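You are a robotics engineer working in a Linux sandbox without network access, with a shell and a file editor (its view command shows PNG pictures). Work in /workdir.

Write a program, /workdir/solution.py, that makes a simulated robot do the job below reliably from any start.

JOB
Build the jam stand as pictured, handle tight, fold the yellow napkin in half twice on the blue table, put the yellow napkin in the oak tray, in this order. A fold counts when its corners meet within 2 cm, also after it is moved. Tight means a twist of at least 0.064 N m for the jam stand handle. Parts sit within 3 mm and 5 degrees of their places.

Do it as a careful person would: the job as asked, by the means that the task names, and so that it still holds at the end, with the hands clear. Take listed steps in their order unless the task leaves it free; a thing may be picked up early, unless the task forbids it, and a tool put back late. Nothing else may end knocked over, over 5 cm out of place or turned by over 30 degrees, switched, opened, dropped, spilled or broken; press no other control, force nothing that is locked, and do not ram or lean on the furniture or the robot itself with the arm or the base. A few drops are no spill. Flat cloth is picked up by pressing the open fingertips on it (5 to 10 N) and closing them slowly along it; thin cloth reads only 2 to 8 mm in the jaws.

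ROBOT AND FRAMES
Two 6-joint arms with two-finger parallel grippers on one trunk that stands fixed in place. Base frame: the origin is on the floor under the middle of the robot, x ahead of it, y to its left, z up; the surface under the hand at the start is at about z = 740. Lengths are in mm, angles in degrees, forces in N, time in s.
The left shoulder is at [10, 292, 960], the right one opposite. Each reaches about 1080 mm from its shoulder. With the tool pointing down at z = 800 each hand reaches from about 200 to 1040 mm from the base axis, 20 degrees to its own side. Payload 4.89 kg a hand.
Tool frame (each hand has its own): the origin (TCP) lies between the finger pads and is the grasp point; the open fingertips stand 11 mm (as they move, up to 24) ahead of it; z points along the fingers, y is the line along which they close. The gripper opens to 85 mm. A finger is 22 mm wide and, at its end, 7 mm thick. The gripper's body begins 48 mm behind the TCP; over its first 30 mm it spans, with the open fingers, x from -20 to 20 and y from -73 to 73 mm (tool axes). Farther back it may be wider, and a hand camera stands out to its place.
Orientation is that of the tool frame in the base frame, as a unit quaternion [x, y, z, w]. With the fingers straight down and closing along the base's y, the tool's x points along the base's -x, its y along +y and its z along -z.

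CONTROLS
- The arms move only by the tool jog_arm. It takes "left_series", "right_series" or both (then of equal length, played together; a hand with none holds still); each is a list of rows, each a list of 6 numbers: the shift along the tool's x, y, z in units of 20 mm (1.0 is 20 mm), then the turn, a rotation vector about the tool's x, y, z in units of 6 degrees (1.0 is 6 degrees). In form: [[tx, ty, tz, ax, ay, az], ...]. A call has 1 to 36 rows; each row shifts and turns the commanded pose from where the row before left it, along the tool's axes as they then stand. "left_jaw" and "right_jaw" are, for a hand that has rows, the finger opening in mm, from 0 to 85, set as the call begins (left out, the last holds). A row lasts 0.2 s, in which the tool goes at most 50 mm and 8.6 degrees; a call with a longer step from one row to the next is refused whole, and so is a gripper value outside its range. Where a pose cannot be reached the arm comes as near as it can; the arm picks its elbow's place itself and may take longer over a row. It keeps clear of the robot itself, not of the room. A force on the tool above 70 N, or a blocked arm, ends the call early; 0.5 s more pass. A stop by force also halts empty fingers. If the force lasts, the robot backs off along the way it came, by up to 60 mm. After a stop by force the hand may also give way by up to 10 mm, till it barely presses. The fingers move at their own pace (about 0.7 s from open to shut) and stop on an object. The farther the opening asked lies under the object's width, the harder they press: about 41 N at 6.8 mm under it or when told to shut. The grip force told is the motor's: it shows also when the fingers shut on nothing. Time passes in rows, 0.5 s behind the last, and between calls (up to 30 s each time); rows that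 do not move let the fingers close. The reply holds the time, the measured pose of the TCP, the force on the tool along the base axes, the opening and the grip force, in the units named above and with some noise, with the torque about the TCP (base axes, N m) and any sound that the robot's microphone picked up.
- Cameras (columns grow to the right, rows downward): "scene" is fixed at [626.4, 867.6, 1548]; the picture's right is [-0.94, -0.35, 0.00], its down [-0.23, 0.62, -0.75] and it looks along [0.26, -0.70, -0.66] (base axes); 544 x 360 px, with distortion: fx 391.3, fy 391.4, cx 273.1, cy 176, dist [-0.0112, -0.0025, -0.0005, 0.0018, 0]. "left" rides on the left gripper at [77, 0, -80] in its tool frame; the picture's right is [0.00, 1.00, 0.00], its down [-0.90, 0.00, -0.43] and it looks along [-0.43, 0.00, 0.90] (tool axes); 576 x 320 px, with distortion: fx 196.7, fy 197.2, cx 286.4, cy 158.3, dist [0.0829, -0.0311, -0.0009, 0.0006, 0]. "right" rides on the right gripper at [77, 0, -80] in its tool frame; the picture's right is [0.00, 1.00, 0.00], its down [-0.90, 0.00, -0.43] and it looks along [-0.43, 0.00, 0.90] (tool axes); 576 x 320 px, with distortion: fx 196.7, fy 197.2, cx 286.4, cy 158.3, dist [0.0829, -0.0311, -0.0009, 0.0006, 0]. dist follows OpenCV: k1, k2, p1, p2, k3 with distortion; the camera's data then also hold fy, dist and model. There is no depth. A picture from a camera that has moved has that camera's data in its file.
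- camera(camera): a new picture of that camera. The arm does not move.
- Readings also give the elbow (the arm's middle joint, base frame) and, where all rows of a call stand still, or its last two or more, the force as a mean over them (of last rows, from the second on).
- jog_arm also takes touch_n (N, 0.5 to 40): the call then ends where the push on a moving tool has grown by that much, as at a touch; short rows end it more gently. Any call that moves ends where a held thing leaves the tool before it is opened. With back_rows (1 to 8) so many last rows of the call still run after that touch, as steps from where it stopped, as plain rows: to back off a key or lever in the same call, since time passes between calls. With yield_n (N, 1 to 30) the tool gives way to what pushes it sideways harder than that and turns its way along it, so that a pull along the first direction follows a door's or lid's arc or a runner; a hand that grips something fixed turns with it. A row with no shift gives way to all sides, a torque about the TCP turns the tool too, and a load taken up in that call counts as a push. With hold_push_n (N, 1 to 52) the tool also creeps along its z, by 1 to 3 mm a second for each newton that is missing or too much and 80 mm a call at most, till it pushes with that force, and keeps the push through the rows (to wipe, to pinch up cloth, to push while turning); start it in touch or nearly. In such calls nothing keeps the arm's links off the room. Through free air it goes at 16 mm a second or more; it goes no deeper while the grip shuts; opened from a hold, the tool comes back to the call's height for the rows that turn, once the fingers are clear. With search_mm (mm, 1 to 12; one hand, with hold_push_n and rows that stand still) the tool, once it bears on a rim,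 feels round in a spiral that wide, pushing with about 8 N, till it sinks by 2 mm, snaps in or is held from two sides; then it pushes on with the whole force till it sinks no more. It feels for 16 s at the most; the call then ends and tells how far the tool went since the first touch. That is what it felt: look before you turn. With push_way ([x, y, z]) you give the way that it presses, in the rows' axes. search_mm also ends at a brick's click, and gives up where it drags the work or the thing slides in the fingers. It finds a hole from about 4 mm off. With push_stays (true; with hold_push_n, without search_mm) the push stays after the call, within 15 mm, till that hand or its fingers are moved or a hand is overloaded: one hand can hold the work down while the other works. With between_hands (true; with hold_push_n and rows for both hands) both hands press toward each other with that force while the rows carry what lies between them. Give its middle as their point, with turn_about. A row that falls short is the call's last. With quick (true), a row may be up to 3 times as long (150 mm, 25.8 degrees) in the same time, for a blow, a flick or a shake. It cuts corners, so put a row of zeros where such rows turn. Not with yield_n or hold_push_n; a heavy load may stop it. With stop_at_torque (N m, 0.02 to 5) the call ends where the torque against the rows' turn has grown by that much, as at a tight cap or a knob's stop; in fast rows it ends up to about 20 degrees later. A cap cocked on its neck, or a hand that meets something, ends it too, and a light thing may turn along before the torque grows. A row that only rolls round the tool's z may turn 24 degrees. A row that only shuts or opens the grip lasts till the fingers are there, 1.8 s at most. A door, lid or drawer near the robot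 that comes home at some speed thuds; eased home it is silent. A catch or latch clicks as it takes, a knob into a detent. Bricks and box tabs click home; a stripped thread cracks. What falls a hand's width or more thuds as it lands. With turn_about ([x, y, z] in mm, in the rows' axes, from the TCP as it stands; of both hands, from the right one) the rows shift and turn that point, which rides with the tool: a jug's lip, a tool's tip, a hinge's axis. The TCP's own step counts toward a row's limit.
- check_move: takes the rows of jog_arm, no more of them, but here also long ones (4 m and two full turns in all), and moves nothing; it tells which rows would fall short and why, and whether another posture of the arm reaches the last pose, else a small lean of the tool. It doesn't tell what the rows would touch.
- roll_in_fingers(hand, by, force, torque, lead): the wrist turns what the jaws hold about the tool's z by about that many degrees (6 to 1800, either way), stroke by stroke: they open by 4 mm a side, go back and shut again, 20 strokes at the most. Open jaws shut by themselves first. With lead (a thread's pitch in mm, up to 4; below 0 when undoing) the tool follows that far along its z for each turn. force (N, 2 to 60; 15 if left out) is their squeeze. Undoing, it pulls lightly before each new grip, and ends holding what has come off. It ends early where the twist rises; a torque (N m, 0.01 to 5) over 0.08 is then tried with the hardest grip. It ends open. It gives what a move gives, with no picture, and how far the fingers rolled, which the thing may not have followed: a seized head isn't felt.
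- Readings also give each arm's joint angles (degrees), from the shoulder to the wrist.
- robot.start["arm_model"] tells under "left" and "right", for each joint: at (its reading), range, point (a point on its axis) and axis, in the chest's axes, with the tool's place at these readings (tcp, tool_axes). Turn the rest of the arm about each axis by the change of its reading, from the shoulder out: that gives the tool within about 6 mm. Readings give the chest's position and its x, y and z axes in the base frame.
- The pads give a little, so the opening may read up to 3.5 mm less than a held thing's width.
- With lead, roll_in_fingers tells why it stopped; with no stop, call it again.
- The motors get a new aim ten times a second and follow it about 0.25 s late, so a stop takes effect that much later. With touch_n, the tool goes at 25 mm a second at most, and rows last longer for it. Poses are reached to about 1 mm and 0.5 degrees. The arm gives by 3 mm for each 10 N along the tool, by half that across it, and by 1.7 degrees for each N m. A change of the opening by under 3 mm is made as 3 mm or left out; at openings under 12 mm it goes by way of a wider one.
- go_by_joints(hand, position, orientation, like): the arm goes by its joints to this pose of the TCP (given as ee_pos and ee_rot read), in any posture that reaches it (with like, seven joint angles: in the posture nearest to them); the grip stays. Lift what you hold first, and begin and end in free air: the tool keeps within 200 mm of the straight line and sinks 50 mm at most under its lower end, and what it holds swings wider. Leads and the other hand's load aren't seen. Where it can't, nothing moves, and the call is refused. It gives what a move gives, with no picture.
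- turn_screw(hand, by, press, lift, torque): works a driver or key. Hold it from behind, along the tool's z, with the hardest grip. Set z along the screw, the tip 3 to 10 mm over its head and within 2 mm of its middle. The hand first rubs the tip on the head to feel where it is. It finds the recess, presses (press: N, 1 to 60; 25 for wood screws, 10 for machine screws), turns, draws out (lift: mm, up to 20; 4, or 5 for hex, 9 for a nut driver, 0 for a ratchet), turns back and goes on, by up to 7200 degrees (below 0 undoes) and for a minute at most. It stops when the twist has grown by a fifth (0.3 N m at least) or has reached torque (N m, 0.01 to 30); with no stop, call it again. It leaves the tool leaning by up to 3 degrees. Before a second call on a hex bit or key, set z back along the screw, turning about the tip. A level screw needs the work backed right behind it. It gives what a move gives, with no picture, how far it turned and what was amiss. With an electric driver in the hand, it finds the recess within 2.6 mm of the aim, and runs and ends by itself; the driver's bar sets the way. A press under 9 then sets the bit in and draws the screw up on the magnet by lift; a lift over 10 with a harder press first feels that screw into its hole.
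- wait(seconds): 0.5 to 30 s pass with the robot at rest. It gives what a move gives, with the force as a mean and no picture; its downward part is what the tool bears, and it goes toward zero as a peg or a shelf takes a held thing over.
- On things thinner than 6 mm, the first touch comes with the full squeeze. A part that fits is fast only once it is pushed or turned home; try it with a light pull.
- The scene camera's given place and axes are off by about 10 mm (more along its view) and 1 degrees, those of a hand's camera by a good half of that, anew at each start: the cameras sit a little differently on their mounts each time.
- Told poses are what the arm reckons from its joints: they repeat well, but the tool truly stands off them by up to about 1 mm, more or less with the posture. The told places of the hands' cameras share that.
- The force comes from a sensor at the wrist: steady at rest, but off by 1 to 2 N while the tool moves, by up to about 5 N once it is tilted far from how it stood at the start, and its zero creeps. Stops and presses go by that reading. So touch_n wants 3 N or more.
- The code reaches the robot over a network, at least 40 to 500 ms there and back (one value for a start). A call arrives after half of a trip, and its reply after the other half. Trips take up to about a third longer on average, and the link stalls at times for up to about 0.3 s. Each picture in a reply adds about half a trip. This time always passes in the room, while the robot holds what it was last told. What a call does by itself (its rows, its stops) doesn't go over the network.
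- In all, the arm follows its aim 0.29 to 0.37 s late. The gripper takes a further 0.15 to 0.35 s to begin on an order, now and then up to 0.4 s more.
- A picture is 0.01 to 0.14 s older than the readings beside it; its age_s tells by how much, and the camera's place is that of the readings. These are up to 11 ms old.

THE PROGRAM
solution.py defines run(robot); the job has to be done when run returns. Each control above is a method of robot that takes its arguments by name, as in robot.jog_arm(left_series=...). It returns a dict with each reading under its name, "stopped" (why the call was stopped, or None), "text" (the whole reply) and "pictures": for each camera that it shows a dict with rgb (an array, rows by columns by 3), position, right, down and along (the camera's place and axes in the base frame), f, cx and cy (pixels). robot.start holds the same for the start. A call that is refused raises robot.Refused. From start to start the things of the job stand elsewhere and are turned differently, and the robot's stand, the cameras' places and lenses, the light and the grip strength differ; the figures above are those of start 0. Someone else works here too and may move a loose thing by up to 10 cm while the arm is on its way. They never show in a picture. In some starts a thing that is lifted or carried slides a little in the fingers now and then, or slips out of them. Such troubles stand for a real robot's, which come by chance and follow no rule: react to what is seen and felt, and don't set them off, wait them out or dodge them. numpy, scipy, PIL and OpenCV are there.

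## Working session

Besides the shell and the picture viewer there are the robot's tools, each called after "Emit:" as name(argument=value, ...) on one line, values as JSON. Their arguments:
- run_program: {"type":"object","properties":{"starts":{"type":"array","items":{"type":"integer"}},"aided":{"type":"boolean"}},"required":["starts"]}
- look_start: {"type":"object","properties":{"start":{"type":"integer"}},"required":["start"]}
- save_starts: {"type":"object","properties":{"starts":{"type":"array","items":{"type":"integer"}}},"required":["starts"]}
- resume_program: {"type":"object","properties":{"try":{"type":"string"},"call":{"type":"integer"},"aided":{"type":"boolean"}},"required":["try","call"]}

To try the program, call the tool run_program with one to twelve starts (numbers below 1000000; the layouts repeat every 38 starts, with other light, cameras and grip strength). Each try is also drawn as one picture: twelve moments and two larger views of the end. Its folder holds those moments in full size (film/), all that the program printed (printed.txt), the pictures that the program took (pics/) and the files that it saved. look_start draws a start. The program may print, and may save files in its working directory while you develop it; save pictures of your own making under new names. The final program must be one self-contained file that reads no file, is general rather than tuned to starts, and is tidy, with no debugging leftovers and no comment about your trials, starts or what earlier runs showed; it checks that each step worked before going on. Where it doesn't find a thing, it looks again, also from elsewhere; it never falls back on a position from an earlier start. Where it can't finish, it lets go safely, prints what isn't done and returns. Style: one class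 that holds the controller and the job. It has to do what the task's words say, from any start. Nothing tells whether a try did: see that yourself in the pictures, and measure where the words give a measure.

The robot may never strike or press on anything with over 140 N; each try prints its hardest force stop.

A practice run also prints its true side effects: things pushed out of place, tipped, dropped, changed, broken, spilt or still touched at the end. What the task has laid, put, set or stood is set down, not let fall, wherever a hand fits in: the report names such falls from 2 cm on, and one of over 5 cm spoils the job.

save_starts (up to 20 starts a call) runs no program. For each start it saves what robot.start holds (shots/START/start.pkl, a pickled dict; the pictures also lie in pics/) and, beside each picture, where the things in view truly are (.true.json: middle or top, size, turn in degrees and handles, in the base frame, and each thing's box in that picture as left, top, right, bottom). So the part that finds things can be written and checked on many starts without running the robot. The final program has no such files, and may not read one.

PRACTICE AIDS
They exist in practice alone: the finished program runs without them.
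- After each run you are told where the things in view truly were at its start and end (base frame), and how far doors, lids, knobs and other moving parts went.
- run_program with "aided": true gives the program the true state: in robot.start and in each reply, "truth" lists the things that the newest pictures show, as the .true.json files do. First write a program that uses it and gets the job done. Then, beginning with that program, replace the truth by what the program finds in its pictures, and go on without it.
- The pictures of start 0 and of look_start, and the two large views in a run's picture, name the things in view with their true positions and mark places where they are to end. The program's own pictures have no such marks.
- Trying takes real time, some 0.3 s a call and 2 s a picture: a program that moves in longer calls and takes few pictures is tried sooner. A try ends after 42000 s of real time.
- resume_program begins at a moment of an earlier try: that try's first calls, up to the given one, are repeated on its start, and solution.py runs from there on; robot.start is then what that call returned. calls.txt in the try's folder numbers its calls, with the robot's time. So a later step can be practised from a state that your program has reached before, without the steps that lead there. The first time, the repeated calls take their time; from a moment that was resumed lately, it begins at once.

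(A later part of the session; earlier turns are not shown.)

```bash
cd /workdir; cat src/e_stand.py
```

```text
    # ---- Taking and setting parts ----

    def grip(self, name, foot, axes, width, source):
        """Shuts the right hand on a part and notes how the part sits in it."""
        self.stay(['right'], jaw=max(width - 11, 0))
        if abs(self.width('right') - width) > 3:
            raise self.Hitch(f'the {name} is not in the jaws')
        p, R = self.pose('right')
        self.held = SimpleNamespace(name=name, foot=(foot - p) @ R * (1, 0, 1), axes=R.T @ axes,
                                    width=width, source=source, taken=(p, R))
        if source in self.loose:
            self.loose[source] = [place for place in self.loose[source] if apart(place, p) > 35]

    def take_standing(self, name, yaws, source=None, offset=(0, 0, 0)):
        """Takes a standing part from above, with whichever of the yaws leaves the hand most room."""
        source = source or name
        height, opening, width = GRIPS[name]
        index = int(np.argmin([place[0] for place in self.loose[source]]))
        place = shifted(self.loose[source][index], offset)
        grip = place[:3] + height * UP

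        def merit(choice):
            rank, (yaw, lean) = choice
            return min(self.room([(grip, rz(yaw) @ ry(-lean) @ DOWN)], opening, but=place), 14) - rank / 10

        for lean in range(0, 40, 3):
            choices = [(yaw, lean) for yaw in yaws
                       if self.reaches('right', np.r_[grip[:2], max(960, grip[2] + 150)], rz(yaw) @ ry(-lean) @ DOWN, 8)]
            if choices:
                break
        else:
            raise self.Hitch(f'the {name} is out of reach')
        yaw, lean = max(enumerate(choices), key=merit)[1]
        self.travel(grip + 60 * UP, rz(yaw) @ ry(-lean) @ DOWN, jaw=opening)
        place = shifted(self.confirm(source, index), offset)
        if SHAPES[name].period:
            yaw = place[3]
        grip, R = place[:3] + (height + lean / 6) * UP, rz(yaw) @ ry(-lean) @ DOWN
        if self.move({'right': [(grip + 52 * UP, R), (grip, R)]}, step=5, touch_n=6):
            raise self.Hitch(f'the fingers met something on the way to the {name}')
        self.grip(name, place[:3], rz(yaw), width, source)

    def take_lying(self, name, width):
        """Takes a long part by its shaft, so that it can be stood upright with the hand nearly level."""
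        source, (slope, height) = 'lying ' + name, RESTING[name]

        def plan(place):
            along = rz(place[3]) @ ry(-slope)[:, 0]
            for roll in sorted(range(-44, 45, 2), key=abs):
                down = spin(along, roll) @ unit(along * along[2] - UP)
                axes = np.c_[down, np.cross(along, down), along]
                R, grip = axes @ ry(-78) @ DOWN, place[:3] + height * UP + 12 * along
                if self.reaches('right', grip - 20 * R[:, 2], R, 12):
                    return grip, R, axes, roll
            raise self.Hitch(f'the {name} is out of reach')

        grip, R, _, _ = plan(self.loose[source][0])
        self.travel(grip - 100 * R[:, 2], R, jaw=60)
        grip, R, axes, roll = plan(self.confirm(source))
        self.move({'right': [(grip - 90 * R[:, 2], R), (grip - 45 * R[:, 2], R)]}, jaw=width + 11, step=15)
        self.go('right', grip - 8 * R[:, 2], R, step=2.5, touch_n=4)
        if abs(roll) > 14:
            self.stay(['right'], jaw=width + 4)
            self.go('right', grip - 8 * R[:, 2], R, step=2, touch_n=3)
        p, R = self.pose('right')
        x, z = np.linalg.solve(np.array([UP, axes[:, 2]]) @ R[:, ::2], [grip[2] - p[2], (grip - p) @ axes[:, 2]])
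        if z > self.tip(width) + 2:
            raise self.Hitch(f'the fingers did not get round the {name}')
        axes = R @ (ry(-78) @ DOWN).T
        self.grip(name, p + R @ (x, 0, z) - (LONG / 2 + 12) * axes[:, 2], axes, width, source)
        self.go('right', p - 70 * R[:, 2], R, step=15)

    def check_held(self):
        if abs(self.width('right') - self.held.width) > 3.5:
            raise self.Hitch(f'the {self.held.name} has slipped out')

    def holding_at(self, place, yaw):
        """The pose of the right hand that stands the held part upright at a place."""
        R = rz(yaw) @ self.held.axes.T
        return place[:3] - R @ self.held.foot, R

    def bring(self, offset, yaw, height):
        """Carries the held part to above its seat, looks at the base again and gives the pose that seats it."""
        self.check_held()
        for _ in range(2):
            base = self.loose['base'][0]
            p, R = self.holding_at(shifted(base, offset), base[3] + yaw)
            self.travel(p + height * UP, R)
            self.check_held()
            try:
                base = self.confirm('base')
                return self.holding_at(shifted(base, offset), base[3] + yaw)
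            except self.Hitch:
                self.find_base_again()
        raise self.Hitch('the base does not stay in its place')

    def find_base_again(self):
        """Looks for the base from higher up, with the held part out of the way."""
        old = self.loose['base'][0]
        p, R = self.aim['right']
        self.move({'right': [(np.r_[p[:2], 1000], R)]})
        for shift in ((110, 0), (110, -100), (110, 100), (190, 0)):
            self.travel(np.r_[old[:2] + shift, 1020], DOWN)
            found = self.search(self.look('right'), 'base', old, 150)
            if found:
                self.loose['base'] = found[:1]
                return
        raise self.Hitch('the base is not found')

    def touch_down(self, p, R, above, below):
        """Lowers the right hand past a pose until it bears on something. Tells how far above the pose that is."""
        start = self.aim['right'][0]
        self.move({'right': [(np.r_[start[:2], max(start[2], p[2] + above)], None), (p + above * UP, R)]}, step=12)
        self.go('right', p - below * UP, R, step=2, touch_n=5)
        self.check_held()
        return self.pose('right')[0][2] - p[2]

    def seat(self, p, R, depth):
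        """Lowers the held part into a seat of some depth, feeling round for it if it lands on the rim."""
        above, heights = depth + 8, []
        for poke in POKES:
            heights.append(self.touch_down(p + np.r_[poke, 0], R, above, 8))
            if heights[-1] < max(0.45 * depth, max(heights) - 0.55 * depth):
                return
            if heights[-1] > min(heights) + 0.55 * depth:
                self.touch_down(p + np.r_[POKES[int(np.argmin(heights))], 0], R, heights[-1] + 3, 8)
                return
            above = heights[-1] + 3
        raise self.Hitch(f'the {self.held.name} does not go into its seat')

    def release(self):
        """Opens the right hand and draws it back from the part."""
        held, self.held = self.held, None
        self.stay(['right'], jaw=held.width + 14)
        p, R = self.aim['right']
        self.go('right', p - 60 * (R[:, 2] if R[2, 2] > -0.5 else -UP), step=20)

    def recover(self):
        """Puts back what the right hand still holds, and takes both hands up and away."""
        p, R = self.aim['right']
        self.go('right', p + 25 * UP, step=15)
        if self.held and abs(self.width('right') - self.held.width) < 3.5:
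            p, R = self.held.taken
            self.travel(p + 40 * UP - 20 * R[:, 2] * (R[2, 2] > -0.98), R)
            self.touch_down(p, R, 22, 6)
            self.release()
        self.held = None
        self.stay(['right'], jaw=min(self.width('right') + 12, 85))
        p, R = self.aim['left']
        self.move({'left': [(np.r_[p[:2], max(p[2], 900)], R)] + self.park('left')})
        p, R = self.aim['right']
        self.move({'right': [(p - 40 * R[:, 2], R), (np.r_[min(p[0], 880), p[1], 1000], R)]})
        self.loose = {name: [] for name in self.due}

    def persist(self, step, *arguments):
        """Does one step of the stand; after a hitch, clears up, looks again and repeats it."""
        for tries_left in (3, 2, 1, 0):
            try:
                return step(*arguments)
            except self.Hitch:
                self.recover()
                if not tries_left:
                    raise

    def fitted(self, name, offset, source):
        self.due[source] -= 1
        self.riders['base'].append((name, offset))

    # ---- The jam stand ----

    def stand_handle(self):
        """Stands the handle on the start of the stud's thread."""
        self.survey()
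        self.take_lying('handle', 9.7)
        p, R = self.bring((0, 0, BASE_TOP + THREAD), 5 - self.loose['base'][0][3], 32)
        error = self.touch_down(p + (0, 14, -THREAD), R, 14, 12)
        self.seat(p + error * UP, R, STUD - THREAD)
        self.release()
        self.fitted('handle', (0, 0, BASE_TOP), 'lying handle')

    def tighten_handle(self):
        """Screws the handle down by its knob while the left hand holds the base."""
        base = self.loose['base'][0]
        self.travel(base[:3] + 215 * UP, rz(30) @ DOWN, jaw=85)
        base = self.confirm('base')
        R = rz(-55) @ ry(-40) @ DOWN @ rz(-90)
        spot = shifted(base, (0, 50, RECESS_FLOOR))[:3]
        self.move({'left': [((600, 60, 980), rz(20) @ DOWN), self.by_tips(spot + 90 * UP - 50 * R[:, 2], R),
                            self.by_tips(spot + 22 * UP, R)]}, jaw=0)
        self.go('left', *self.by_tips(spot - 5 * UP, R), step=3, touch_n=4)
        self.stay(['left'], hold_push_n=12, push_stays=True, push_way=(-UP @ R).tolist())
        self.go('right', base[:3] + (BASE_TOP + LONG - 5) * UP, jaw=45, step=20)
        self.stay(['right'], jaw=25)
        if self.width('right') < 26:
            raise self.Hitch('the handle is not standing on its stud')
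        for _ in range(2):
            self.send(self.robot.roll_in_fingers, ['right'], hand='right', by=1440, force=15, torque=0.1, lead=1.0)
            if self.reply['stopped']:
                break
        if 'rose to the torque' not in (self.reply['stopped'] or ''):
            raise self.Hitch('the handle does not get tight')
        self.go('right', self.aim['right'][0] + 60 * UP, jaw=50, step=20)
        p = self.aim['left'][0]
        self.move({'left': [(p + 40 * UP, R), (p + 90 * UP - 50 * R[:, 2], R), ((600, 60, 980), rz(20) @ DOWN)] + self.park('left')})

    def fit_round(self, name, side, level, depth):
        """Sets a pot into its recess or a lid onto its pot."""
        self.survey()
        self.take_standing(name, [-side * yaw for yaw in (45, 60, 30, 75, 15, 90, 0, -15, -30, -45, -60, -75, -90)])
        offset = (0, side * RECESS_AT, level)
        self.seat(*self.bring(offset, -side * 90, depth + 22), depth)
        self.release()
        self.fitted(name, offset, name)
        self.inspect(name, offset)

    def fit_spoon(self, side):
        """Moves a spoon from the block into a hole of the base."""
        self.survey()
        rider = self.riders['block'][0]
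        self.take_standing('spoon', [self.loose['block'][0][3]], 'block', rider[1])
        self.riders['block'].remove(rider)
        offset, depth = (side * HOLE_AT, 0, HOLE_FLOOR), BASE_TOP - HOLE_FLOOR
        self.seat(*self.bring(offset, 0, depth + 22), depth)
        self.release()
        self.riders['base'].append(('spoon', offset))
        self.inspect('spoon', offset)

    def inspect(self, name, offset):
        """Checks by sight that a part sits in its place on the base."""
        view = self.look('right')
        base = self.refine(view, 'base', self.loose['base'][0], play=(2, 2, 0, 1))[0]
        due = shifted(base, offset)
        place, sight, match = self.refine(view, name, due, play=(10, 10, 10, 0))
        return place - due, sight, match

    def build_stand(self):
        self.calibrate('right')
        self.persist(self.stand_handle)
        self.persist(self.tighten_handle)
        for name, side in POTS.items():
            self.persist(self.fit_round, name, side, RECESS_FLOOR, BASE_TOP - RECESS_FLOOR)
        for side in POTS.values():
            self.persist(self.fit_round, 'lid', side, RECESS_FLOOR + POT_HEIGHT - LID_PLUG, LID_PLUG)
        for side in (1, -1):
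            self.persist(self.fit_spoon, side)
        self.survey()
```

```bash
cd /workdir; cat src/f_napkin.py src/g_run.py src/z_end.py
```

```text
    # ---- The napkin ----

    def find_table_edge(self, views):
        """The x of the table's near edge, from the views that were taken above the table."""
        points = self.grid((600, self.napkin.centre[1]), 150, TABLE, 0.5)[:, ::20]
        edges = []
        for view in views:
            blue, seen = self.sample(view, view.colours['table'], points)
            rise = gaussian_filter1d(blue, 4, axis=0, order=1)
            found = [points[i, j, 0] for j, i in enumerate(rise[:450].argmax(0))
                     if seen[max(i - 12, 0):i + 12, j].all() and rise[i, j] > 0.05]
            if len(found) > 8 and view.eye[0] > np.median(found) + 10:
                edges.append(np.median(found))
        if not edges:
            raise self.Hitch('the edge of the table is not found')
        return np.median(edges)

    def look_at_napkin(self, hand, centre, z=TABLE + 2):
        """The folded napkin, seen from above; from a second place too if it is not all in sight."""
        views = []
        for shift in ((10, 0, 190), (60, 40 * SIDE[hand], 230)):
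            self.go(hand, np.r_[centre[:2], TABLE] + shift, ry(10) @ DOWN, jaw=85)
            views.append(self.look(hand))
            napkin = self.cloth(views, centre, z)
            if napkin is not None and napkin.whole:
                break
        if napkin is None:
            raise self.Hitch('the napkin is not found')
        return napkin

    def sides_at_edge(self, napkin):
        """The y of the napkin's right and left side where it crosses the edge of the table."""
        near = napkin.points[abs(napkin.points[:, 0] - self.table_edge - 16) < 10, 1]
        if len(near) < 200:
            raise self.Hitch('the napkin does not reach the edge of the table')
        low, high = np.percentile(near, [2, 98])
        return low - (high - low) / 48, high + (high - low) / 48

    def pinch_up(self, points, turns):
        """Pinches flat cloth with each hand."""
        hands = HANDS
        for force in (8, 10, 13):
            self.move({hand: [self.by_tips(points[hand] + height * UP, turns[hand], 30) for height in (25, 3)]
                       for hand in hands}, jaw=30, step=30)
            self.stay(hands, rows=4, hold_push_n=force)
            self.stay(hands, jaw=0, rows=4, hold_push_n=force)
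            self.move({hand: [self.by_tips(points[hand] + 15 * UP, turns[hand])] for hand in hands}, jaw=0, step=8)
            hands = [hand for hand in hands if self.width(hand) < 0.8]
            if not hands:
                return
        raise self.Hitch('the napkin can not be pinched up')

    def take_at_edge(self, y, R, least):
        """Shuts the left hand, from below and above, on all the layers that hang over the table's edge."""
        rim = self.table_edge - 4 - 11 * abs(R[0, 0])
        upper = R[:, 1] * np.sign(R[2, 1]) * 31
        for inward in (0, 2, 4):
            way = ((rim - 56, 18), (rim - 41, -23), (rim + inward, -23), (rim + inward, -14))
            self.move({'left': [self.by_tips(np.array([x, y, TABLE + z]) + upper, R, 62) for x, z in way]}, jaw=62, step=30)
            self.go('left', *self.by_tips((rim + inward, y, TABLE + 3), R), jaw=0, step=4)
            self.stay(['left'], rows=1)
            if self.width('left') >= least:
                return
            self.stay(['left'], jaw=30)
        raise self.Hitch('the corners of the napkin are not all in the jaws')

    def fold_once(self):
        """Lifts the napkin by its middle line and lays it down doubled, its corners just over the table's edge."""
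        views = self.calibrate('left')
        self.napkin = self.cloth(views, self.aim['left'][0])
        self.table_edge = self.find_table_edge(views)
        turns = {hand: rz(-SIDE[hand] * 90) @ DOWN for hand in HANDS}
        for _ in range(3):
            napkin = self.napkin
            half, length = napkin.size[1] / 2 - INSET, napkin.size[0] / 2

            def both(x, y, z, yaw=0, tilt=0):
                return {hand: self.by_tips((x, y, TABLE + z) + SIDE[hand] * half * rz(yaw)[:, 1], rz(yaw) @ ry(tilt) @ turns[hand])
                        for hand in HANDS}

            over = both(*napkin.centre[:2], 190, napkin.yaw)
            self.move({hand: [over[hand]] for hand in HANDS}, jaw=85)
            self.napkin = self.cloth([self.look(hand) for hand in HANDS], napkin.centre)
            if self.napkin is None:
                raise self.Hitch('the napkin is not found')
            if apart(self.napkin.centre, napkin.centre) < 8:
                break
        (x, y, _), yaw, edge = napkin.centre, napkin.yaw, self.table_edge
        self.pinch_up({hand: np.array([x, y, TABLE + 1]) + SIDE[hand] * half * rz(yaw)[:, 1] for hand in HANDS},
                      {hand: rz(yaw) @ turns[hand] for hand in HANDS})
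        crest = edge - OVERHANG + length - INSET
        for way, step in (([(x, y, length + 10, yaw), (edge - 30, y, length + 10)], 25),
                          ([(edge - 30, y, length - 81), (edge + 20, y, length - 96, 0, 7), (edge + 85, y, 44, 0, 20),
                            (crest, y, 9, 0, 25)], 15)):
            self.move({hand: [both(*stop)[hand] for stop in way] for hand in HANDS}, step=step)
            if min(map(self.width, HANDS)) < 0.8:
                raise self.Hitch('the napkin has slipped out')
        self.stay(['left'], jaw=25)
        p, R = self.aim['left']
        self.move({'left': [(p - 25 * R[:, 2] + 10 * UP, R), (p + 90 * UP, R)]}, step=30)
        self.napkin = self.look_at_napkin('left', (edge + 80, y + 60))
        return np.array([crest, y - half]), half, length

    def fold_again(self, crest, half):
        """Turns the right half over onto the left: the left hand leads its corners, the right hand its crease."""
        right, left = self.sides_at_edge(self.napkin)
        start, span = right + INSET, left - right - 2 * INSET - 2
        level, upright = ry(-70) @ rz(-90) @ DOWN, rz(90) @ DOWN
        self.move({'left': [((640, right + 280, 880), ry(-30) @ rz(-60) @ DOWN), ((560, right + 210, 830), ry(-60) @ rz(-90) @ DOWN)]}, jaw=62)
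        self.take_at_edge(start, level, 0.8)
        ways = {hand: [] for hand in HANDS}
        for k in range(1, 17):
            angle = 180 * k / 16
            done = k / 32 + (1 - np.cos(np.radians(angle))) / 4
            z = TABLE + min(200 * np.sqrt(done * (1 - done)) if done < 0.5 else 100, 0.6 * (1 - done) * span)
            ways['left'].append(self.by_tips((self.table_edge - 4, start + span * done, z + 3 + 11 * done), level @ rz(-angle)))
            ways['right'].append(self.by_tips(np.r_[crest + (-10 * min(1, k / 3), (2 * half - 2) * done), z + 9],
                                              spin((1, -1, 0), 12 * done) @ ry(25 * max(0, 1 - k / 5)) @ rz(-angle) @ upright))
        self.move(ways, step=20)
        for hand, opening, way in (('left', 14, ((-35, 0, 0), (-50, 0, 60))), ('right', 22, ((0, 0, 30), (-40, -60, 100)))):
            self.stay([hand], jaw=opening)
            self.move({hand: [(self.aim[hand][0] + shift, None) for shift in way]}, step=15)
        self.napkin = self.look_at_napkin('right', (self.table_edge + 80, left - 110))

    def find_tray(self):
        for y in (330, 450, 200):
            self.go('left', (760, y, 1020), DOWN, jaw=85)
            found = self.search(self.look('left'), 'tray', (860, y + 40), 220)
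            if found:
                return found[0]
        raise self.Hitch('the tray is not found')

    def lay_in_tray(self, tray):
        """Takes all four corners together, draws the napkin over the rim and lays it out in the tray."""
        y = self.sides_at_edge(self.napkin)[1] - 2 - INSET
        R = self.aim['left'][1]
        self.move({'left': [((530, y, 820), R)], 'right': [((640, -150, 980), DOWN)]}, jaw=50)
        self.take_at_edge(y, R, 2.3)
        corner, way_in = shifted(tray, (66, 66, 5))[:3], rz(45 + tray[3])[:, 0]
        lean = next((lean for lean in range(0, 45, 2)
                     if self.reaches('left', corner + 32 * UP, ry(-lean) @ rz(tray[3]) @ DOWN, 38)), 45)
        R, raised, start = ry(-lean) @ rz(tray[3]) @ DOWN, ry(-45) @ rz(90) @ DOWN, np.array([self.table_edge - 30, y, TABLE])
        self.move({'left': [self.by_tips(start + (0, 15, 30), raised), self.by_tips(start + (0, 60, 70), rz(-30) @ raised)]
                   + [self.by_tips(corner - back * way_in + height * UP, R) for back, height in ((170, 66), (90, 30), (0, 8))]}, step=15)
        self.go('left', *self.by_tips(corner + 11 * UP, R, 14), jaw=14)
        self.stay(['left'], rows=2)
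        self.move({'left': [self.by_tips(corner + shift - 30 * R[:, 2], R, 20) for shift in (11 * UP + 8 * way_in, 90 * UP)]}, step=15)
        self.napkin = self.look_at_napkin('left', tray[:2] - (30 + 3 * lean, 0), TABLE + 8)

    # ---- The whole job ----

    def do(self):
        self.build_stand()
        self.move({'right': self.park('right')})
        tray = self.find_tray()
        crest, half, length = self.fold_once()
        self.fold_again(crest, half)
        self.lay_in_tray(tray)
        self.move({hand: self.park(hand) for hand in HANDS})


def run(robot):
    Job(robot).do()
```

```bash
cd /workdir; cat dev/h.py; echo ------; cat dev/dry.py; echo -----; cat dev/kin.py; ls dev runs | head -150
```

```text
"""offline harness"""
import sys, pickle, glob, numpy as np, os
sys.path.insert(0,'/workdir/dev')
np.set_printoptions(precision=2, suppress=True, linewidth=200)
src=''.join(open(f).read() for f in sorted(glob.glob('/workdir/src/[a-y]_*.py')))
exec(compile(src,'job','exec'), globals())
FIX=pickle.load(open('/workdir/dev/fix.pkl','rb'))
class Off(Job):
    def __init__(s): s.mounting={h:np.zeros(6) for h in HANDS}; s.blue={}
    def pose(s,h): return np.array(s.reply[h+'_ee_pos']), Rotation.from_quat(s.reply[h+'_ee_rot']).as_matrix()
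    def width(s,h): return s.reply[h+'_width']
    @staticmethod
    def tip(w): return np.interp(w, [0, 20, 40, 60, 85], [24.5, 24, 22.5, 19, 11])
    def load(s,f):
        d=pickle.load(open(f,'rb')); h='left' if '_left' in os.path.basename(f) else 'right'; s.reply=d['reply']
        if 'mounting' in d: s.mounting=d['mounting']
        if 'blue' in d: s.blue=dict(d['blue'])
        v=s.make_view(h,d); v.truth=d.get('truth') or []; v.reply=d['reply']; return v
def job(s):
    j=Off(); j.mounting={h:FIX[s,h] for h in HANDS}; j.load(f'/workdir/runs/017_start{s}/p01_right_cal.pkl'); j.load(f'/workdir/runs/017_start{s}/p09_left_cal.pkl'); return j
NAMES = dict(base='jam stand base', block='spoon block', lid='jam pot lid', marmalade='marmalade pot', raspberry='raspberry jam pot', handle='jam stand handle', tray='napkin tray', spoon='jam spoon')
NAMES['standing handle']='jam stand handle'; NAMES['lying spoon']='jam spoon'
def true(T,k):
    out=[]
    for t in T:
        if t['name']==NAMES[k]:
            if k in('handle','lying spoon') and t['tilt']<45 or k in('standing handle','spoon') and t['tilt']>45: continue
            c=t.get('centre',t.get('top')); z=740 if k in('tray','handle','lying spoon') else t['foot_top_z'][0]
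            out.append(np.r_[c[:2],z,t['yaw']+90])
    return out
def draw(j,v,items,scale=3):
    im=cv2.resize(v.rgb.astype(np.uint8),None,fx=scale,fy=scale,interpolation=cv2.INTER_CUBIC)
    for n,p in items:
        for u in j.project(v,j.outline(v,j.placed(SHAPES[n].bodies,p))[0]): cv2.circle(im,tuple(int(x) for x in (u+.5)*scale),1,(0,255,0),-1)
    cs,_=cv2.findContours(np.uint8(~v.free),0,1); cv2.drawContours(im,[c*scale for c in cs],-1,(255,0,255),1)
    return im
------
"""kinematic dry run of solution.py against a fake robot: reports unreachable rows / joint limits"""
import sys, os, pickle, json, numpy as np
sys.path.insert(0, '/workdir/dev'); from kin import Arm
from scipy.spatial.transform import Rotation as Rot
class Fake:
    def __init__(s, n, truth):
        s.start = pickle.load(open(f'/workdir/shots/{n}/start.pkl', 'rb')); s.truth = truth; s.start['truth'] = truth(s); s.k = 0; s.t = 0
        s.arm = {h: Arm(s.start, h) for h in ('left', 'right')}; s.q = {h: s.arm[h].q0.copy() for h in s.arm}
        s.p = {h: (np.array(s.start[h+'_ee_pos'], float), Rot.from_quat(s.start[h+'_ee_rot']).as_matrix()) for h in s.arm}
    def reply(s):
        d = {k: v for k, v in s.start.items() if k != 'pictures'}; d.update(stopped=None, text='', time_s=round(s.t, 1))
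        for h in s.arm: d[h+'_ee_pos'] = s.p[h][0].round(1).tolist(); d[h+'_ee_rot'] = Rot.from_matrix(s.p[h][1]).as_quat().tolist()
        return d
    def jog_arm(s, **a):
        s.k += 1; n = max(len(a.get(h+'_series', [])) for h in s.arm); s.t += .2*n + .8; bad = {}; near = 1e9
        for i in range(n):
            W = {}
            for h in s.arm:
                if h+'_series' in a:
                    r = np.array(a[h+'_series'][i]); p, R = s.p[h]; s.p[h] = p + R@r[:3]*20, R@Rot.from_rotvec(r[3:]*6, degrees=True).as_matrix()
                    q, ok = s.arm[h].ik(*s.p[h], s.q[h]); lim = (q < s.arm[h].lim[:, 0]) | (q > s.arm[h].lim[:, 1]); jump = np.abs(q - s.q[h]).max(); s.q[h] = q
                    if not ok or lim.any() or q[2] < 12 or jump > 25: bad.setdefault(h, (i, ok, s.p[h][0].round(), q.round(), round(jump)))
                x, R, P, A = s.arm[h].fk(s.q[h]); W[h] = np.vstack([np.linspace(P[j], P[j+1], 6) for j in range(2, 5)] + [np.linspace(P[5], x - 90*R[:, 2], 5)])
                low = W[h][W[h][:, 0] > 560][:, 2].min(initial=1e9)
                if low < 800: bad.setdefault(h+'low', (i, round(low)))
            near = min(near, np.linalg.norm(W['left'][:, None] - W['right'][None], axis=2).min())
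        if bad or near < 170: print('call', s.k, bad, 'near', round(near))
        return s.reply()
    def camera(s, camera): return {'pictures': {camera: s.start['pictures'][camera]}, 'truth': s.truth(s)}
def dry(n, truth):
    os.makedirs('/tmp/dry', exist_ok=True); os.chdir('/tmp/dry'); g = {}; exec(open('/workdir/solution.py').read(), g); f = Fake(n, truth); g['run'](f); print(n, 'time', f.t)
-----
import numpy as np
from scipy.spatial.transform import Rotation as Rot
def rodr(a, t):
    K = np.array([[0,-a[2],a[1]],[a[2],0,-a[0]],[-a[1],a[0],0]]); return np.eye(3)+np.sin(t)*K+(1-np.cos(t))*K@K
class Arm:
    def __init__(s, start, h):
        m = start['arm_model'][h]; k=[0,1,3,4,5,6]
        c = np.array(start['chest position']); A=np.array(start['chest axes']).T
        s.q0=np.array(m['at'])[k]; s.lim=np.array(m['range'])[k]
        s.pt=np.array(m['point'])[k]@A.T+c; s.ax=np.array(m['axis'])[k]@A.T; s.ax/=np.linalg.norm(s.ax,axis=1)[:,None]
        s.tcp=A@np.array(m['tcp'])+c; s.R=A@np.array(m['tool_axes']).T
    def fk(s,q):
        R=np.eye(3); t=np.zeros(3); P=[];A=[]
        for i in range(6):
            P.append(R@s.pt[i]+t); A.append(R@s.ax[i])
            r=rodr(s.ax[i],np.radians(q[i]-s.q0[i])); t=t+R@(s.pt[i]-r@s.pt[i]); R=R@r
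        return R@s.tcp+t,R@s.R,np.array(P),np.array(A)
    def ik(s,p,R,q=None,it=40):
        q=(s.q0 if q is None else q).copy()
        for _ in range(it):
            x,Q,P,A=s.fk(q); e=np.r_[(p-x)/200,Rot.from_matrix(R@Q.T).as_rotvec()]
            if np.abs(e).max()<1e-3: return q,True
            J=np.vstack([np.cross(A,x-P).T/200,A.T]); d=J.T@np.linalg.solve(J@J.T+1e-3*np.eye(6),e)
            q+=np.degrees(d*min(1,0.4/np.abs(d).max())); q[2]=max(q[2],2)
        return q,False
dev:
base.py
col.py
crop.py
dry.py
e1.py
e10.py
e11.py
e12.py
e2.py
e3.py
e4.py
e5.py
e6.py
e7.py
e8.py
e9.py
fix.pkl
h.py
jam6.py
kin.py
mont.py
nap10.py
nap11.py
nap12.py
nap6.py
nap7.py
nap8.py
nap9.py
r.sh
reach.py
res.sh
sheet.py
show.sh
vis.py
vis2.py

runs:
003_start0
004_start0
005_start0
006_start0
006_start1
006_start2
006_start3
007_start0
007_start1
007_start2
007_start3
007_start4
007_start5
007_start6
007_start7
008_start0
008_start1
008_start2
008_start3
008_start4
008_start5
009_start0
009_start11
009_start12
009_start13
009_start14
009_start16
009_start19
009_start2
009_start24
009_start4
009_start6
009_start7
010_start0
010_start1
010_start11
010_start12
010_start13
010_start16
010_start3
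010_start4
010_start6
010_start7
010_start8
010_start9
011_start0
011_start1
011_start11
011_start12
011_start13
011_start16
011_start3
011_start4
011_start6
011_start7
011_start8
011_start9
012_start0
013_start0
014_start0
015_start0
015_start1
015_start11
015_start12
015_start13
015_start16
015_start3
015_start4
015_start6
015_start7
015_start8
015_start9
016_start0
016_start1
016_start11
016_start14
016_start4
016_start8
017_start0
017_start1
017_start11
017_start14
017_start2
017_start3
017_start4
017_start5
017_start6
017_start8
018_start0
018_start1
018_start11
018_start14
018_start2
018_start3
018_start4
018_start5
018_start6
018_start7
018_start8
018_start9
```

```bash
cd /workdir; cat dev/base.py; echo -----; cat dev/nap12.py; echo ----; cat dev/e12.py; cat dev/show.sh dev/res.sh dev/mont.py
```

```text
import numpy as np, cv2, pickle
from scipy.spatial.transform import Rotation as Rot
DOWN = np.diag([-1.0, 1.0, -1.0]); UP = np.array([0, 0, 1.])
def rz(a): return Rot.from_euler('z', a, degrees=True).as_matrix()
def ry(a): return Rot.from_euler('y', a, degrees=True).as_matrix()
def rx(a): return Rot.from_euler('x', a, degrees=True).as_matrix()
def rv(v, a): return Rot.from_rotvec(np.array(v, float)/np.linalg.norm(v)*a, degrees=True).as_matrix()
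np.set_printoptions(precision=1, suppress=True, linewidth=200)
LOG = open('log.txt', 'w', buffering=1)
def log(*a): print(*a, file=LOG)
class B:
    def __init__(s, robot):
        s.r = robot; s.last = robot.start; s.got = robot.start; s.n = 0
        s.cmd = {h: s.aim(h) for h in ('left', 'right')}
    def pose(s, h):
        return np.array(s.last[h+'_ee_pos'], float), Rot.from_quat(s.last[h+'_ee_rot']).as_matrix()
    def aim(s, h):
        p, R = s.pose(h); f = R.T @ np.array(s.last[h+'_force'])
        if np.linalg.norm(f) < 3: f = f*0
        return p - R @ (f*[.15, .15, .3]), R
    def move(s, ways, jaw=None, step=40., turn=8., hold=0, tag='', **kw):
        hs = list(ways); cur = {h: s.cmd[h] for h in hs}; rows = {h: [] for h in hs}
        for k in range(len(ways[hs[0]])):
            n = 1; seg = {}
            for h in hs:
                p, R = cur[h]; q, Q = ways[h][k]; q = np.array(q, float); Q = R if Q is None else Q
                w = Rot.from_matrix(R.T @ Q).as_rotvec(degrees=True); seg[h] = (q-p, w); cur[h] = (q, Q, R)
                n = max(n, int(np.ceil(max(np.linalg.norm(q-p)/step, np.linalg.norm(w)/turn) - 1e-6)))
            for h in hs:
                d, w = seg[h]; R = cur[h][2]; dR = Rot.from_rotvec(w/n, degrees=True).as_matrix(); cur[h] = cur[h][:2]
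                for i in range(n):
                    rows[h].append([float(v) for v in np.r_[R.T@d/n/20, w/n/6]]); R = R@dR
        for h in hs: rows[h] += [[0.]*6]*hold
        for i in range(0, len(rows[hs[0]]), 36):
            a = {h+'_series': rows[h][i:i+36] for h in hs}
            if jaw is not None:
                for h in hs: a[h+'_jaw'] = jaw[h] if isinstance(jaw, dict) else jaw
            s.last = s.r.jog_arm(**a, **kw)
            if s.last['stopped']: break
        for h in hs:
            p, R = s.aim(h); err = p - cur[h][0]; ang = np.degrees(Rot.from_matrix(R @ cur[h][1].T).magnitude())
            bad = s.last['stopped'] or 'hold_push_n' in kw or np.linalg.norm(err) > 3 or ang > 2
            s.cmd[h] = (p, R if ang > 1.5 else cur[h][1]) if bad else cur[h]
            s.say(h, '%s err %s %.1f' % (tag, err, ang))
        return s.last
    def go(s, h, p, R=None, **kw): return s.move({h: [(p, R)]}, **kw)
    def still(s, hs, n=3, **kw):
        hs = [hs] if isinstance(hs, str) else hs
        return s.move({h: [s.cmd[h]] for h in hs}, hold=n-1, **kw)
    def say(s, h, t=''):
        l = s.last
        log(h[0].upper(), t, 't', l['time_s'], l[h+'_ee_pos'], 'F', l.get(h+'_mean force', l[h+'_force']), 'T', l[h+'_torque'], 'w', l[h+'_width'], l[h+'_gripper_force'], (l['stopped'] or '').replace('\n', ' ')[:70], s.extra())
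    def extra(s):
        return [x for x in s.last['text'].split('\n') if not x.startswith(('left_', 'right_', 'chest', 'time_s', 'left joints', 'right joints', 'stopped'))] or ''
    def snap(s, c, name=''):
        got = s.r.camera(camera=c); s.n += 1; s.got = got
        d = dict(got['pictures'][c]); d['reply'] = {k: v for k, v in s.last.items() if k != 'pictures'}
        d['truth'] = got.get('truth')
        pickle.dump(d, open('p%02d_%s_%s.pkl' % (s.n, c, name), 'wb'))
        return d
    def thing(s, name): return [t for t in s.got.get('truth') or [] if t['name'] == name]
    def nap(s):
        for t in s.thing('yellow napkin'):
            log('NAP', t['own_corners'], t['top_z'], t['lies_open']); return np.array(t['own_corners'])
def tipz(w): return np.interp(w, [0, 20, 40, 60, 85], [24.5, 24, 22.5, 19, 11])
STARTS = {(554.7, 82.4): 0, (542.6, 140.2): 1, (706.5, 256.8): 2, (622.7, 186.1): 3, (577.7, 197.0): 4, (536.0, 163.5): 5, (610.4, 135.9): 6, (587.1, 142.1): 7, (551.0, 103.2): 8, (616.3, 210.7): 9, (545.3, 130.1): 10, (642.8, 183.2): 11, (550.8, 105.9): 12, (551.9, 98.2): 13, (540.4, 145.5): 14, (533.1, 172.2): 15, (674.0, 182.8): 16, (553.6, 86.8): 17, (615.3, 127.4): 18, (647.2, 140.7): 19, (551.6, 102.4): 20, (662.3, 221.1): 21, (554.8, 79.8): 22, (601.2, 160.9): 23, (542.6, 141.5): 24, (542.2, 142.6): 25, (537.6, 158.5): 26, (651.0, 225.2): 27, (591.9, 147.5): 28, (540.2, 149.1): 29, (531.4, 178.0): 30, (625.5, 185.0): 31, (606.2, 134.3): 32, (537.1, 162.5): 33, (639.0, 101.0): 34, (551.9, 95.0): 35, (580.5, 181.2): 36, (668.8, 233.5): 37, (535.7, 165.2): 38, (548.6, 116.7): 39}
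def which(robot):
    p = robot.start['left_ee_pos']; return STARTS[min(STARTS, key=lambda k: abs(k[0]-p[0]) + abs(k[1]-p[1]))]
-----
HS = ['left', 'right']; SG = {'left': 1, 'right': -1}; XE = 605
def tcp(pt, R, w=0): return np.array(pt, float) - R @ np.array([0, 0, tipz(w)]), R
def spread(c): return max(np.linalg.norm(a-b) for a in c for b in c)
def res(b, name, cam='left'):
    b.pic = b.snap(cam, name); c = b.nap()
    if c is None: log('RES', name, 'not seen'); return
    d = (c - c[2]); t = b.thing('yellow napkin')[0]
    log('RES %-6s %3.0f  C%s A%s B%s D%s top %d %.2f' % (name, spread(c), c[2].round().astype(int), d[0].round().astype(int), d[1].round().astype(int), d[3].round().astype(int), t['top_z'], t['lies_open'])); return c.astype(float)
def pinch(b, P, R, W, F, top=70):
    hs = list(P)
    b.move({h: [tcp(P[h] + top*UP, R[h], W), tcp(P[h] + 4*UP, R[h], W)] for h in hs}, jaw=W, step=30)
    b.still(hs, 4, hold_push_n=F, tag='press')
    b.still(hs, 4, jaw=0, hold_push_n=F, tag='pinch')
R0 = {h: rz(-SG[h]*90) @ DOWN for h in HS}
def fold1(b, over, Y=25, tl=25):
    A, Bc, C, D = b.nap().astype(float)
    ex = (D-A+C-Bc); ex /= np.linalg.norm(ex); ey = np.cross(UP, ex); yaw = np.degrees(np.arctan2(ex[1], ex[0]))
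    mid = (A+Bc+C+D)/4; half = np.linalg.norm(A+D-Bc-C)/4 - 16; L = np.linalg.norm(D+C-A-Bc)/4
    b.move({h: [(np.array([780, 25 + SG[h]*220, 950]), R0[h])] for h in HS})
    pinch(b, {h: mid + SG[h]*half*ey for h in HS}, {h: rz(yaw) @ R0[h] for h in HS}, 30, 8)
    def at(h, c, z, a, t): return tcp(np.r_[c[:2], 741 + z] + SG[h]*half*rz(a)[:, 1], rz(a) @ ry(t) @ R0[h])
    def path(pts, **kw): b.move({h: [at(h, *x) for x in pts] for h in HS}, **kw)
    end = XE - over + L - 16
    path([(mid, 20, yaw, 0), (mid, L + 10, yaw, 0), ([XE - 30, Y], L + 10, 0, 0)], step=25, hold=2)
    path([([XE - 30, Y], L - 80, 0, 0), ([XE + 20, Y], L - 95, 0, tl*.3), ([XE + 85, Y], 45, 0, tl*.8), ([end, Y], 10, 0, tl)], step=15)
    return np.array([end, Y - half, 741]), half, L
def faces(b, Y, R, name, W=62):
    way = {}
    for h in Y:
        n = R[h][:, 1]*np.sign(R[h][2, 1]); x = XE - 4 - 11*abs(R[h][0, 0])
        way[h] = [tcp(np.array([px, Y[h], z]) + n*W/2, R[h], W) for px, z in ((545, 760), (560, 719), (x, 719), (x, 728))]
    b.move(way, jaw=W, step=30); res(b, name)
    b.move({h: [tcp([XE - 4 - 11*abs(R[h][0, 0]), Y[h], 744], R[h])] for h in Y}, jaw=0, step=4, hold=2, tag='pinch')
def calib(b, h):
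    s = SG[h]; o = 'left' if h == 'right' else 'right'
    b.move({o: [([560, -s*400, 1050], DOWN)], h: [([740, s*60, 1000], DOWN)]}, hold=1); b.snap(h, 'cal')
    for p, a, t in (((720, 30, 860), 0, -25), ((790, 70, 870), 75, -10), ((750, 90, 920), 75, 15), ((730, 50, 860), 0, 15), ((760, 10, 880), -75, 25)):
        b.move({h: [([p[0], s*p[1], p[2]], rz(-s*a) @ ry(t) @ DOWN)]}, hold=1); b.snap(h, 'cal')
    if h == 'left':
        b.move({h: [([700, 330, 980], DOWN)]}, hold=1); b.snap(h, 'tray0')
        b.move({h: [([620, 150, 900], ry(25) @ DOWN)]}, hold=1); b.snap(h, 'edge')
    else:
        b.move({h: [([760, -300, 1000], DOWN)]}, hold=1); b.snap(h, 'parts')
        b.move({h: [([720, -300, 900], ry(15) @ DOWN)]}, hold=1); b.snap(h, 'base')
def fold2(b, E, half, L, over, peak=100, inset=16, slack=6, back=8, zr=756, wr=14, seq=1, xin=0, pitch=20, tl=25, slope=.7):
    b.still('left', 3, jaw=25)
    b.move({'left': [(b.cmd['left'][0] - 25*b.cmd['left'][1][:, 2] + 10*UP, None), (b.cmd['left'][0] + 90*UP, None)]}, step=30)
    Rf = ry(-70) @ R0['left']
    b.move({'left': [([640, 130, 860], ry(-30) @ R0['left']), ([560, 60, 830], ry(-60) @ R0['left'])]}, jaw=60); c = res(b, 'fold1')
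    y0 = (c[1, 1] + c[2, 1])/2 + inset; y1 = (c[0, 1] + c[3, 1])/2 - inset - back
    faces(b, {'left': y0}, {'left': Rf}, 'open'); res(b, 'shut')
    way = {'left': [], 'right': []}; N = 16
    for k in range(1, N + 1):
        a = 180*k/N; u = .5*k/N + .25*(1 - np.cos(np.radians(a))); s = np.sin(np.radians(a))
        z = min(peak*2*np.sqrt(u*(1 - u)) if u < .5 else peak, slope*(1 - u)*(y1 - y0))
        way['left'].append(tcp([XE - 4 + xin*u, y0 + (y1 - y0)*u, 744 + z + (zr - 744)*u], ry((pitch - 20)*s) @ Rf @ rz(-a)))
        way['right'].append(tcp([E[0] - slack*min(1, k/3), E[1] + (2*half - back)*u, 751 + z], rv([1, -1, 0], 12*u) @ ry(tl*max(0, 1 - k/5)) @ rz(-a) @ R0['right']))
    b.move(way, step=20, hold=2); res(b, 'laid2')
    out = {'left': [(b.cmd['left'][0] + [-35, 0, 0], None), (b.cmd['left'][0] + [-50, 0, 60], None)], 'right': [(b.cmd['right'][0] + 30*UP, None), (b.cmd['right'][0] + [-40, -60, 100], None)]}
    for hs in ([HS], [['left'], ['right']], [['right'], ['left']])[seq]:
        b.still(hs, 3, jaw={'left': wr, 'right': 22}); b.move({h: out[h] for h in hs}, step=15)
        if seq and len(hs) and hs[0] == HS[seq - 1]: res(b, 'half')
    b.move({'right': [([690, 70, 900], ry(10) @ DOWN)]}, jaw=85)
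    return res(b, 'fold2', 'right')
def carry(b, c, q=16, hl=70, tilt=0, g=66, zf=8):
    tray = [x for x in b.r.start['truth'] if x['name'] == 'napkin tray'][0]
    tc = np.array(tray['top']); ta = (tray['yaw'] + 45) % 90 - 45
    y = c[:, 1].mean() - q; Rb = b.cmd['left'][1]
    b.move({'left': [([530, y, 820], Rb)], 'right': [([640, -150, 950], DOWN)]}, jaw=50)
    faces(b, {'left': y}, {'left': Rb}, 'open3'); res(b, 'shut3')
    G = tc + rz(ta) @ [g + 16 - q, g, 0]; d = rz(45 + ta)[:, 0]
    for lean in range(0, 45, 2):
        Rt = ry(-lean) @ rz(ta) @ rx(-tilt) @ DOWN
        if np.hypot(*(G - 242*Rt[:, 2] - [60, 420, 0])[:2]) < 870: break
    S = np.array([XE - 5, y, 741]); Rf = ry(-45) @ R0['right']; log('lean', lean, 'tray', tc, ta)
    way = [tcp(S + [-25, 15, 30], Rf), tcp(S + [-25, 60, hl], rz(-30) @ Rf)]
    b.move({'left': way + [tcp(G - 170*d + (hl - 4)*UP, Rt), tcp(G - 90*d + 30*UP, Rt), tcp(G + zf*UP, Rt)]}, step=15, hold=2); res(b, 'laid4')
    b.move({'left': [tcp(G + (zf + 3)*UP, Rt, 14)]}, jaw=14, hold=3)
    z = Rt[:, 2]
    b.move({'left': [tcp(G + (zf + 3)*UP - 30*z + 8*d, Rt, 20), tcp(G + 90*UP - 30*z, Rt, 20), (tc + [-40, 0, 150], ry(-10) @ DOWN)]}, step=15)
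    b.still('left', 3, jaw=85); c = res(b, 'tray'); log('RES in', ((c - tc) @ rz(ta)).mean(0))
----
def run(robot):
    b = B(robot)
    v = {0: (17, dict(back=0), {}), 1: (17, dict(back=8), {}), 2: (17, dict(back=16), {}), 3: (17, dict(back=24), {}), 4: (17, dict(slope=.5, back=0), {}), 5: (17, dict(slope=.5, back=8), {}),
         6: (17, dict(slope=.5, back=16), {}), 7: (17, dict(slope=.9, back=16), {}), 8: (17, dict(seq=0), {}), 9: (17, dict(seq=2), {}), 11: (17, dict(zr=751, back=12), {}), 14: (17, dict(slack=12), {})}[which(robot)]
    log('VAR', v); E, half, L = fold1(b, v[0]); c = fold2(b, E, half, L, v[0], **v[1]); carry(b, c, **v[2])
#!/bin/bash
# compact log
grep -E "^(L|R|VAR|rho|socket|   T|RES|NAP)" $1 | sed -e 's/hand): the force.*//' -e 's/\.0\([],]\)/\1/g' -e "s/'//g" -e 's/{name: //' -e 's/centre: //' -e 's/foot_top_z/z/' -e 's/stopped in row/stop/' -e 's/ T \[[^]]*\]//' -e 's/the right tool went since the first touch/went/' -e 's/jam stand //' | awk '!/^   T/ || !seen[$0]++' | cut -c1-${2:-200}
#!/bin/bash
for d in $(ls -d runs/$1_start* | sort -t t -k3 -n); do echo "== ${d#*start} $(grep VAR $d/log.txt) w: $(grep pinch $d/log.txt | sed 's/.* w \([0-9.]*\) .*/\1/' | tr '\n' ' ')"; grep -E "^RES" $d/log.txt | grep -vE "RES (${2:-fold1|press|laid2|shut}) " | tr -s ' ' | sed 's/\[ /[/g' | cut -c5-90;  grep -E "reach|blocked|stopped" $d/log.txt | sed 's/ F \[.*w [0-9.]* [0-9.]*//' | cut -c1-170 | head -2; done
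import sys, pickle, numpy as np, cv2
from PIL import Image
def rd(f):
    if f.endswith('.pkl'): return pickle.load(open(f,'rb'))['rgb']
    return np.array(Image.open(f).convert('RGB'))
def mont(ims, out, cols=2, scale=1.5, labels=None):
    ims=[cv2.resize(np.ascontiguousarray(i),None,fx=scale,fy=scale,interpolation=cv2.INTER_CUBIC) if scale!=1 else i.copy() for i in ims]
    H=max(i.shape[0] for i in ims); W=max(i.shape[1] for i in ims)
    rows=-(-len(ims)//cols); c=np.zeros((rows*H,cols*W,3),np.uint8)
    for k,i in enumerate(ims):
        if i.ndim==2: i=np.dstack([i]*3)
        if labels: i=np.ascontiguousarray(i); cv2.putText(i,labels[k],(3,14),0,0.45,(255,255,0),1)
        c[k//cols*H:k//cols*H+i.shape[0],k%cols*W:k%cols*W+i.shape[1]]=i
    Image.fromarray(c).save(out)
if __name__=='__main__':
    out,cols,scale=sys.argv[1],int(sys.argv[2]),float(sys.argv[3])
    mont([rd(f) for f in sys.argv[4:]],out,cols,scale,[f.split('/')[-1][:-4] for f in sys.argv[4:]])
```

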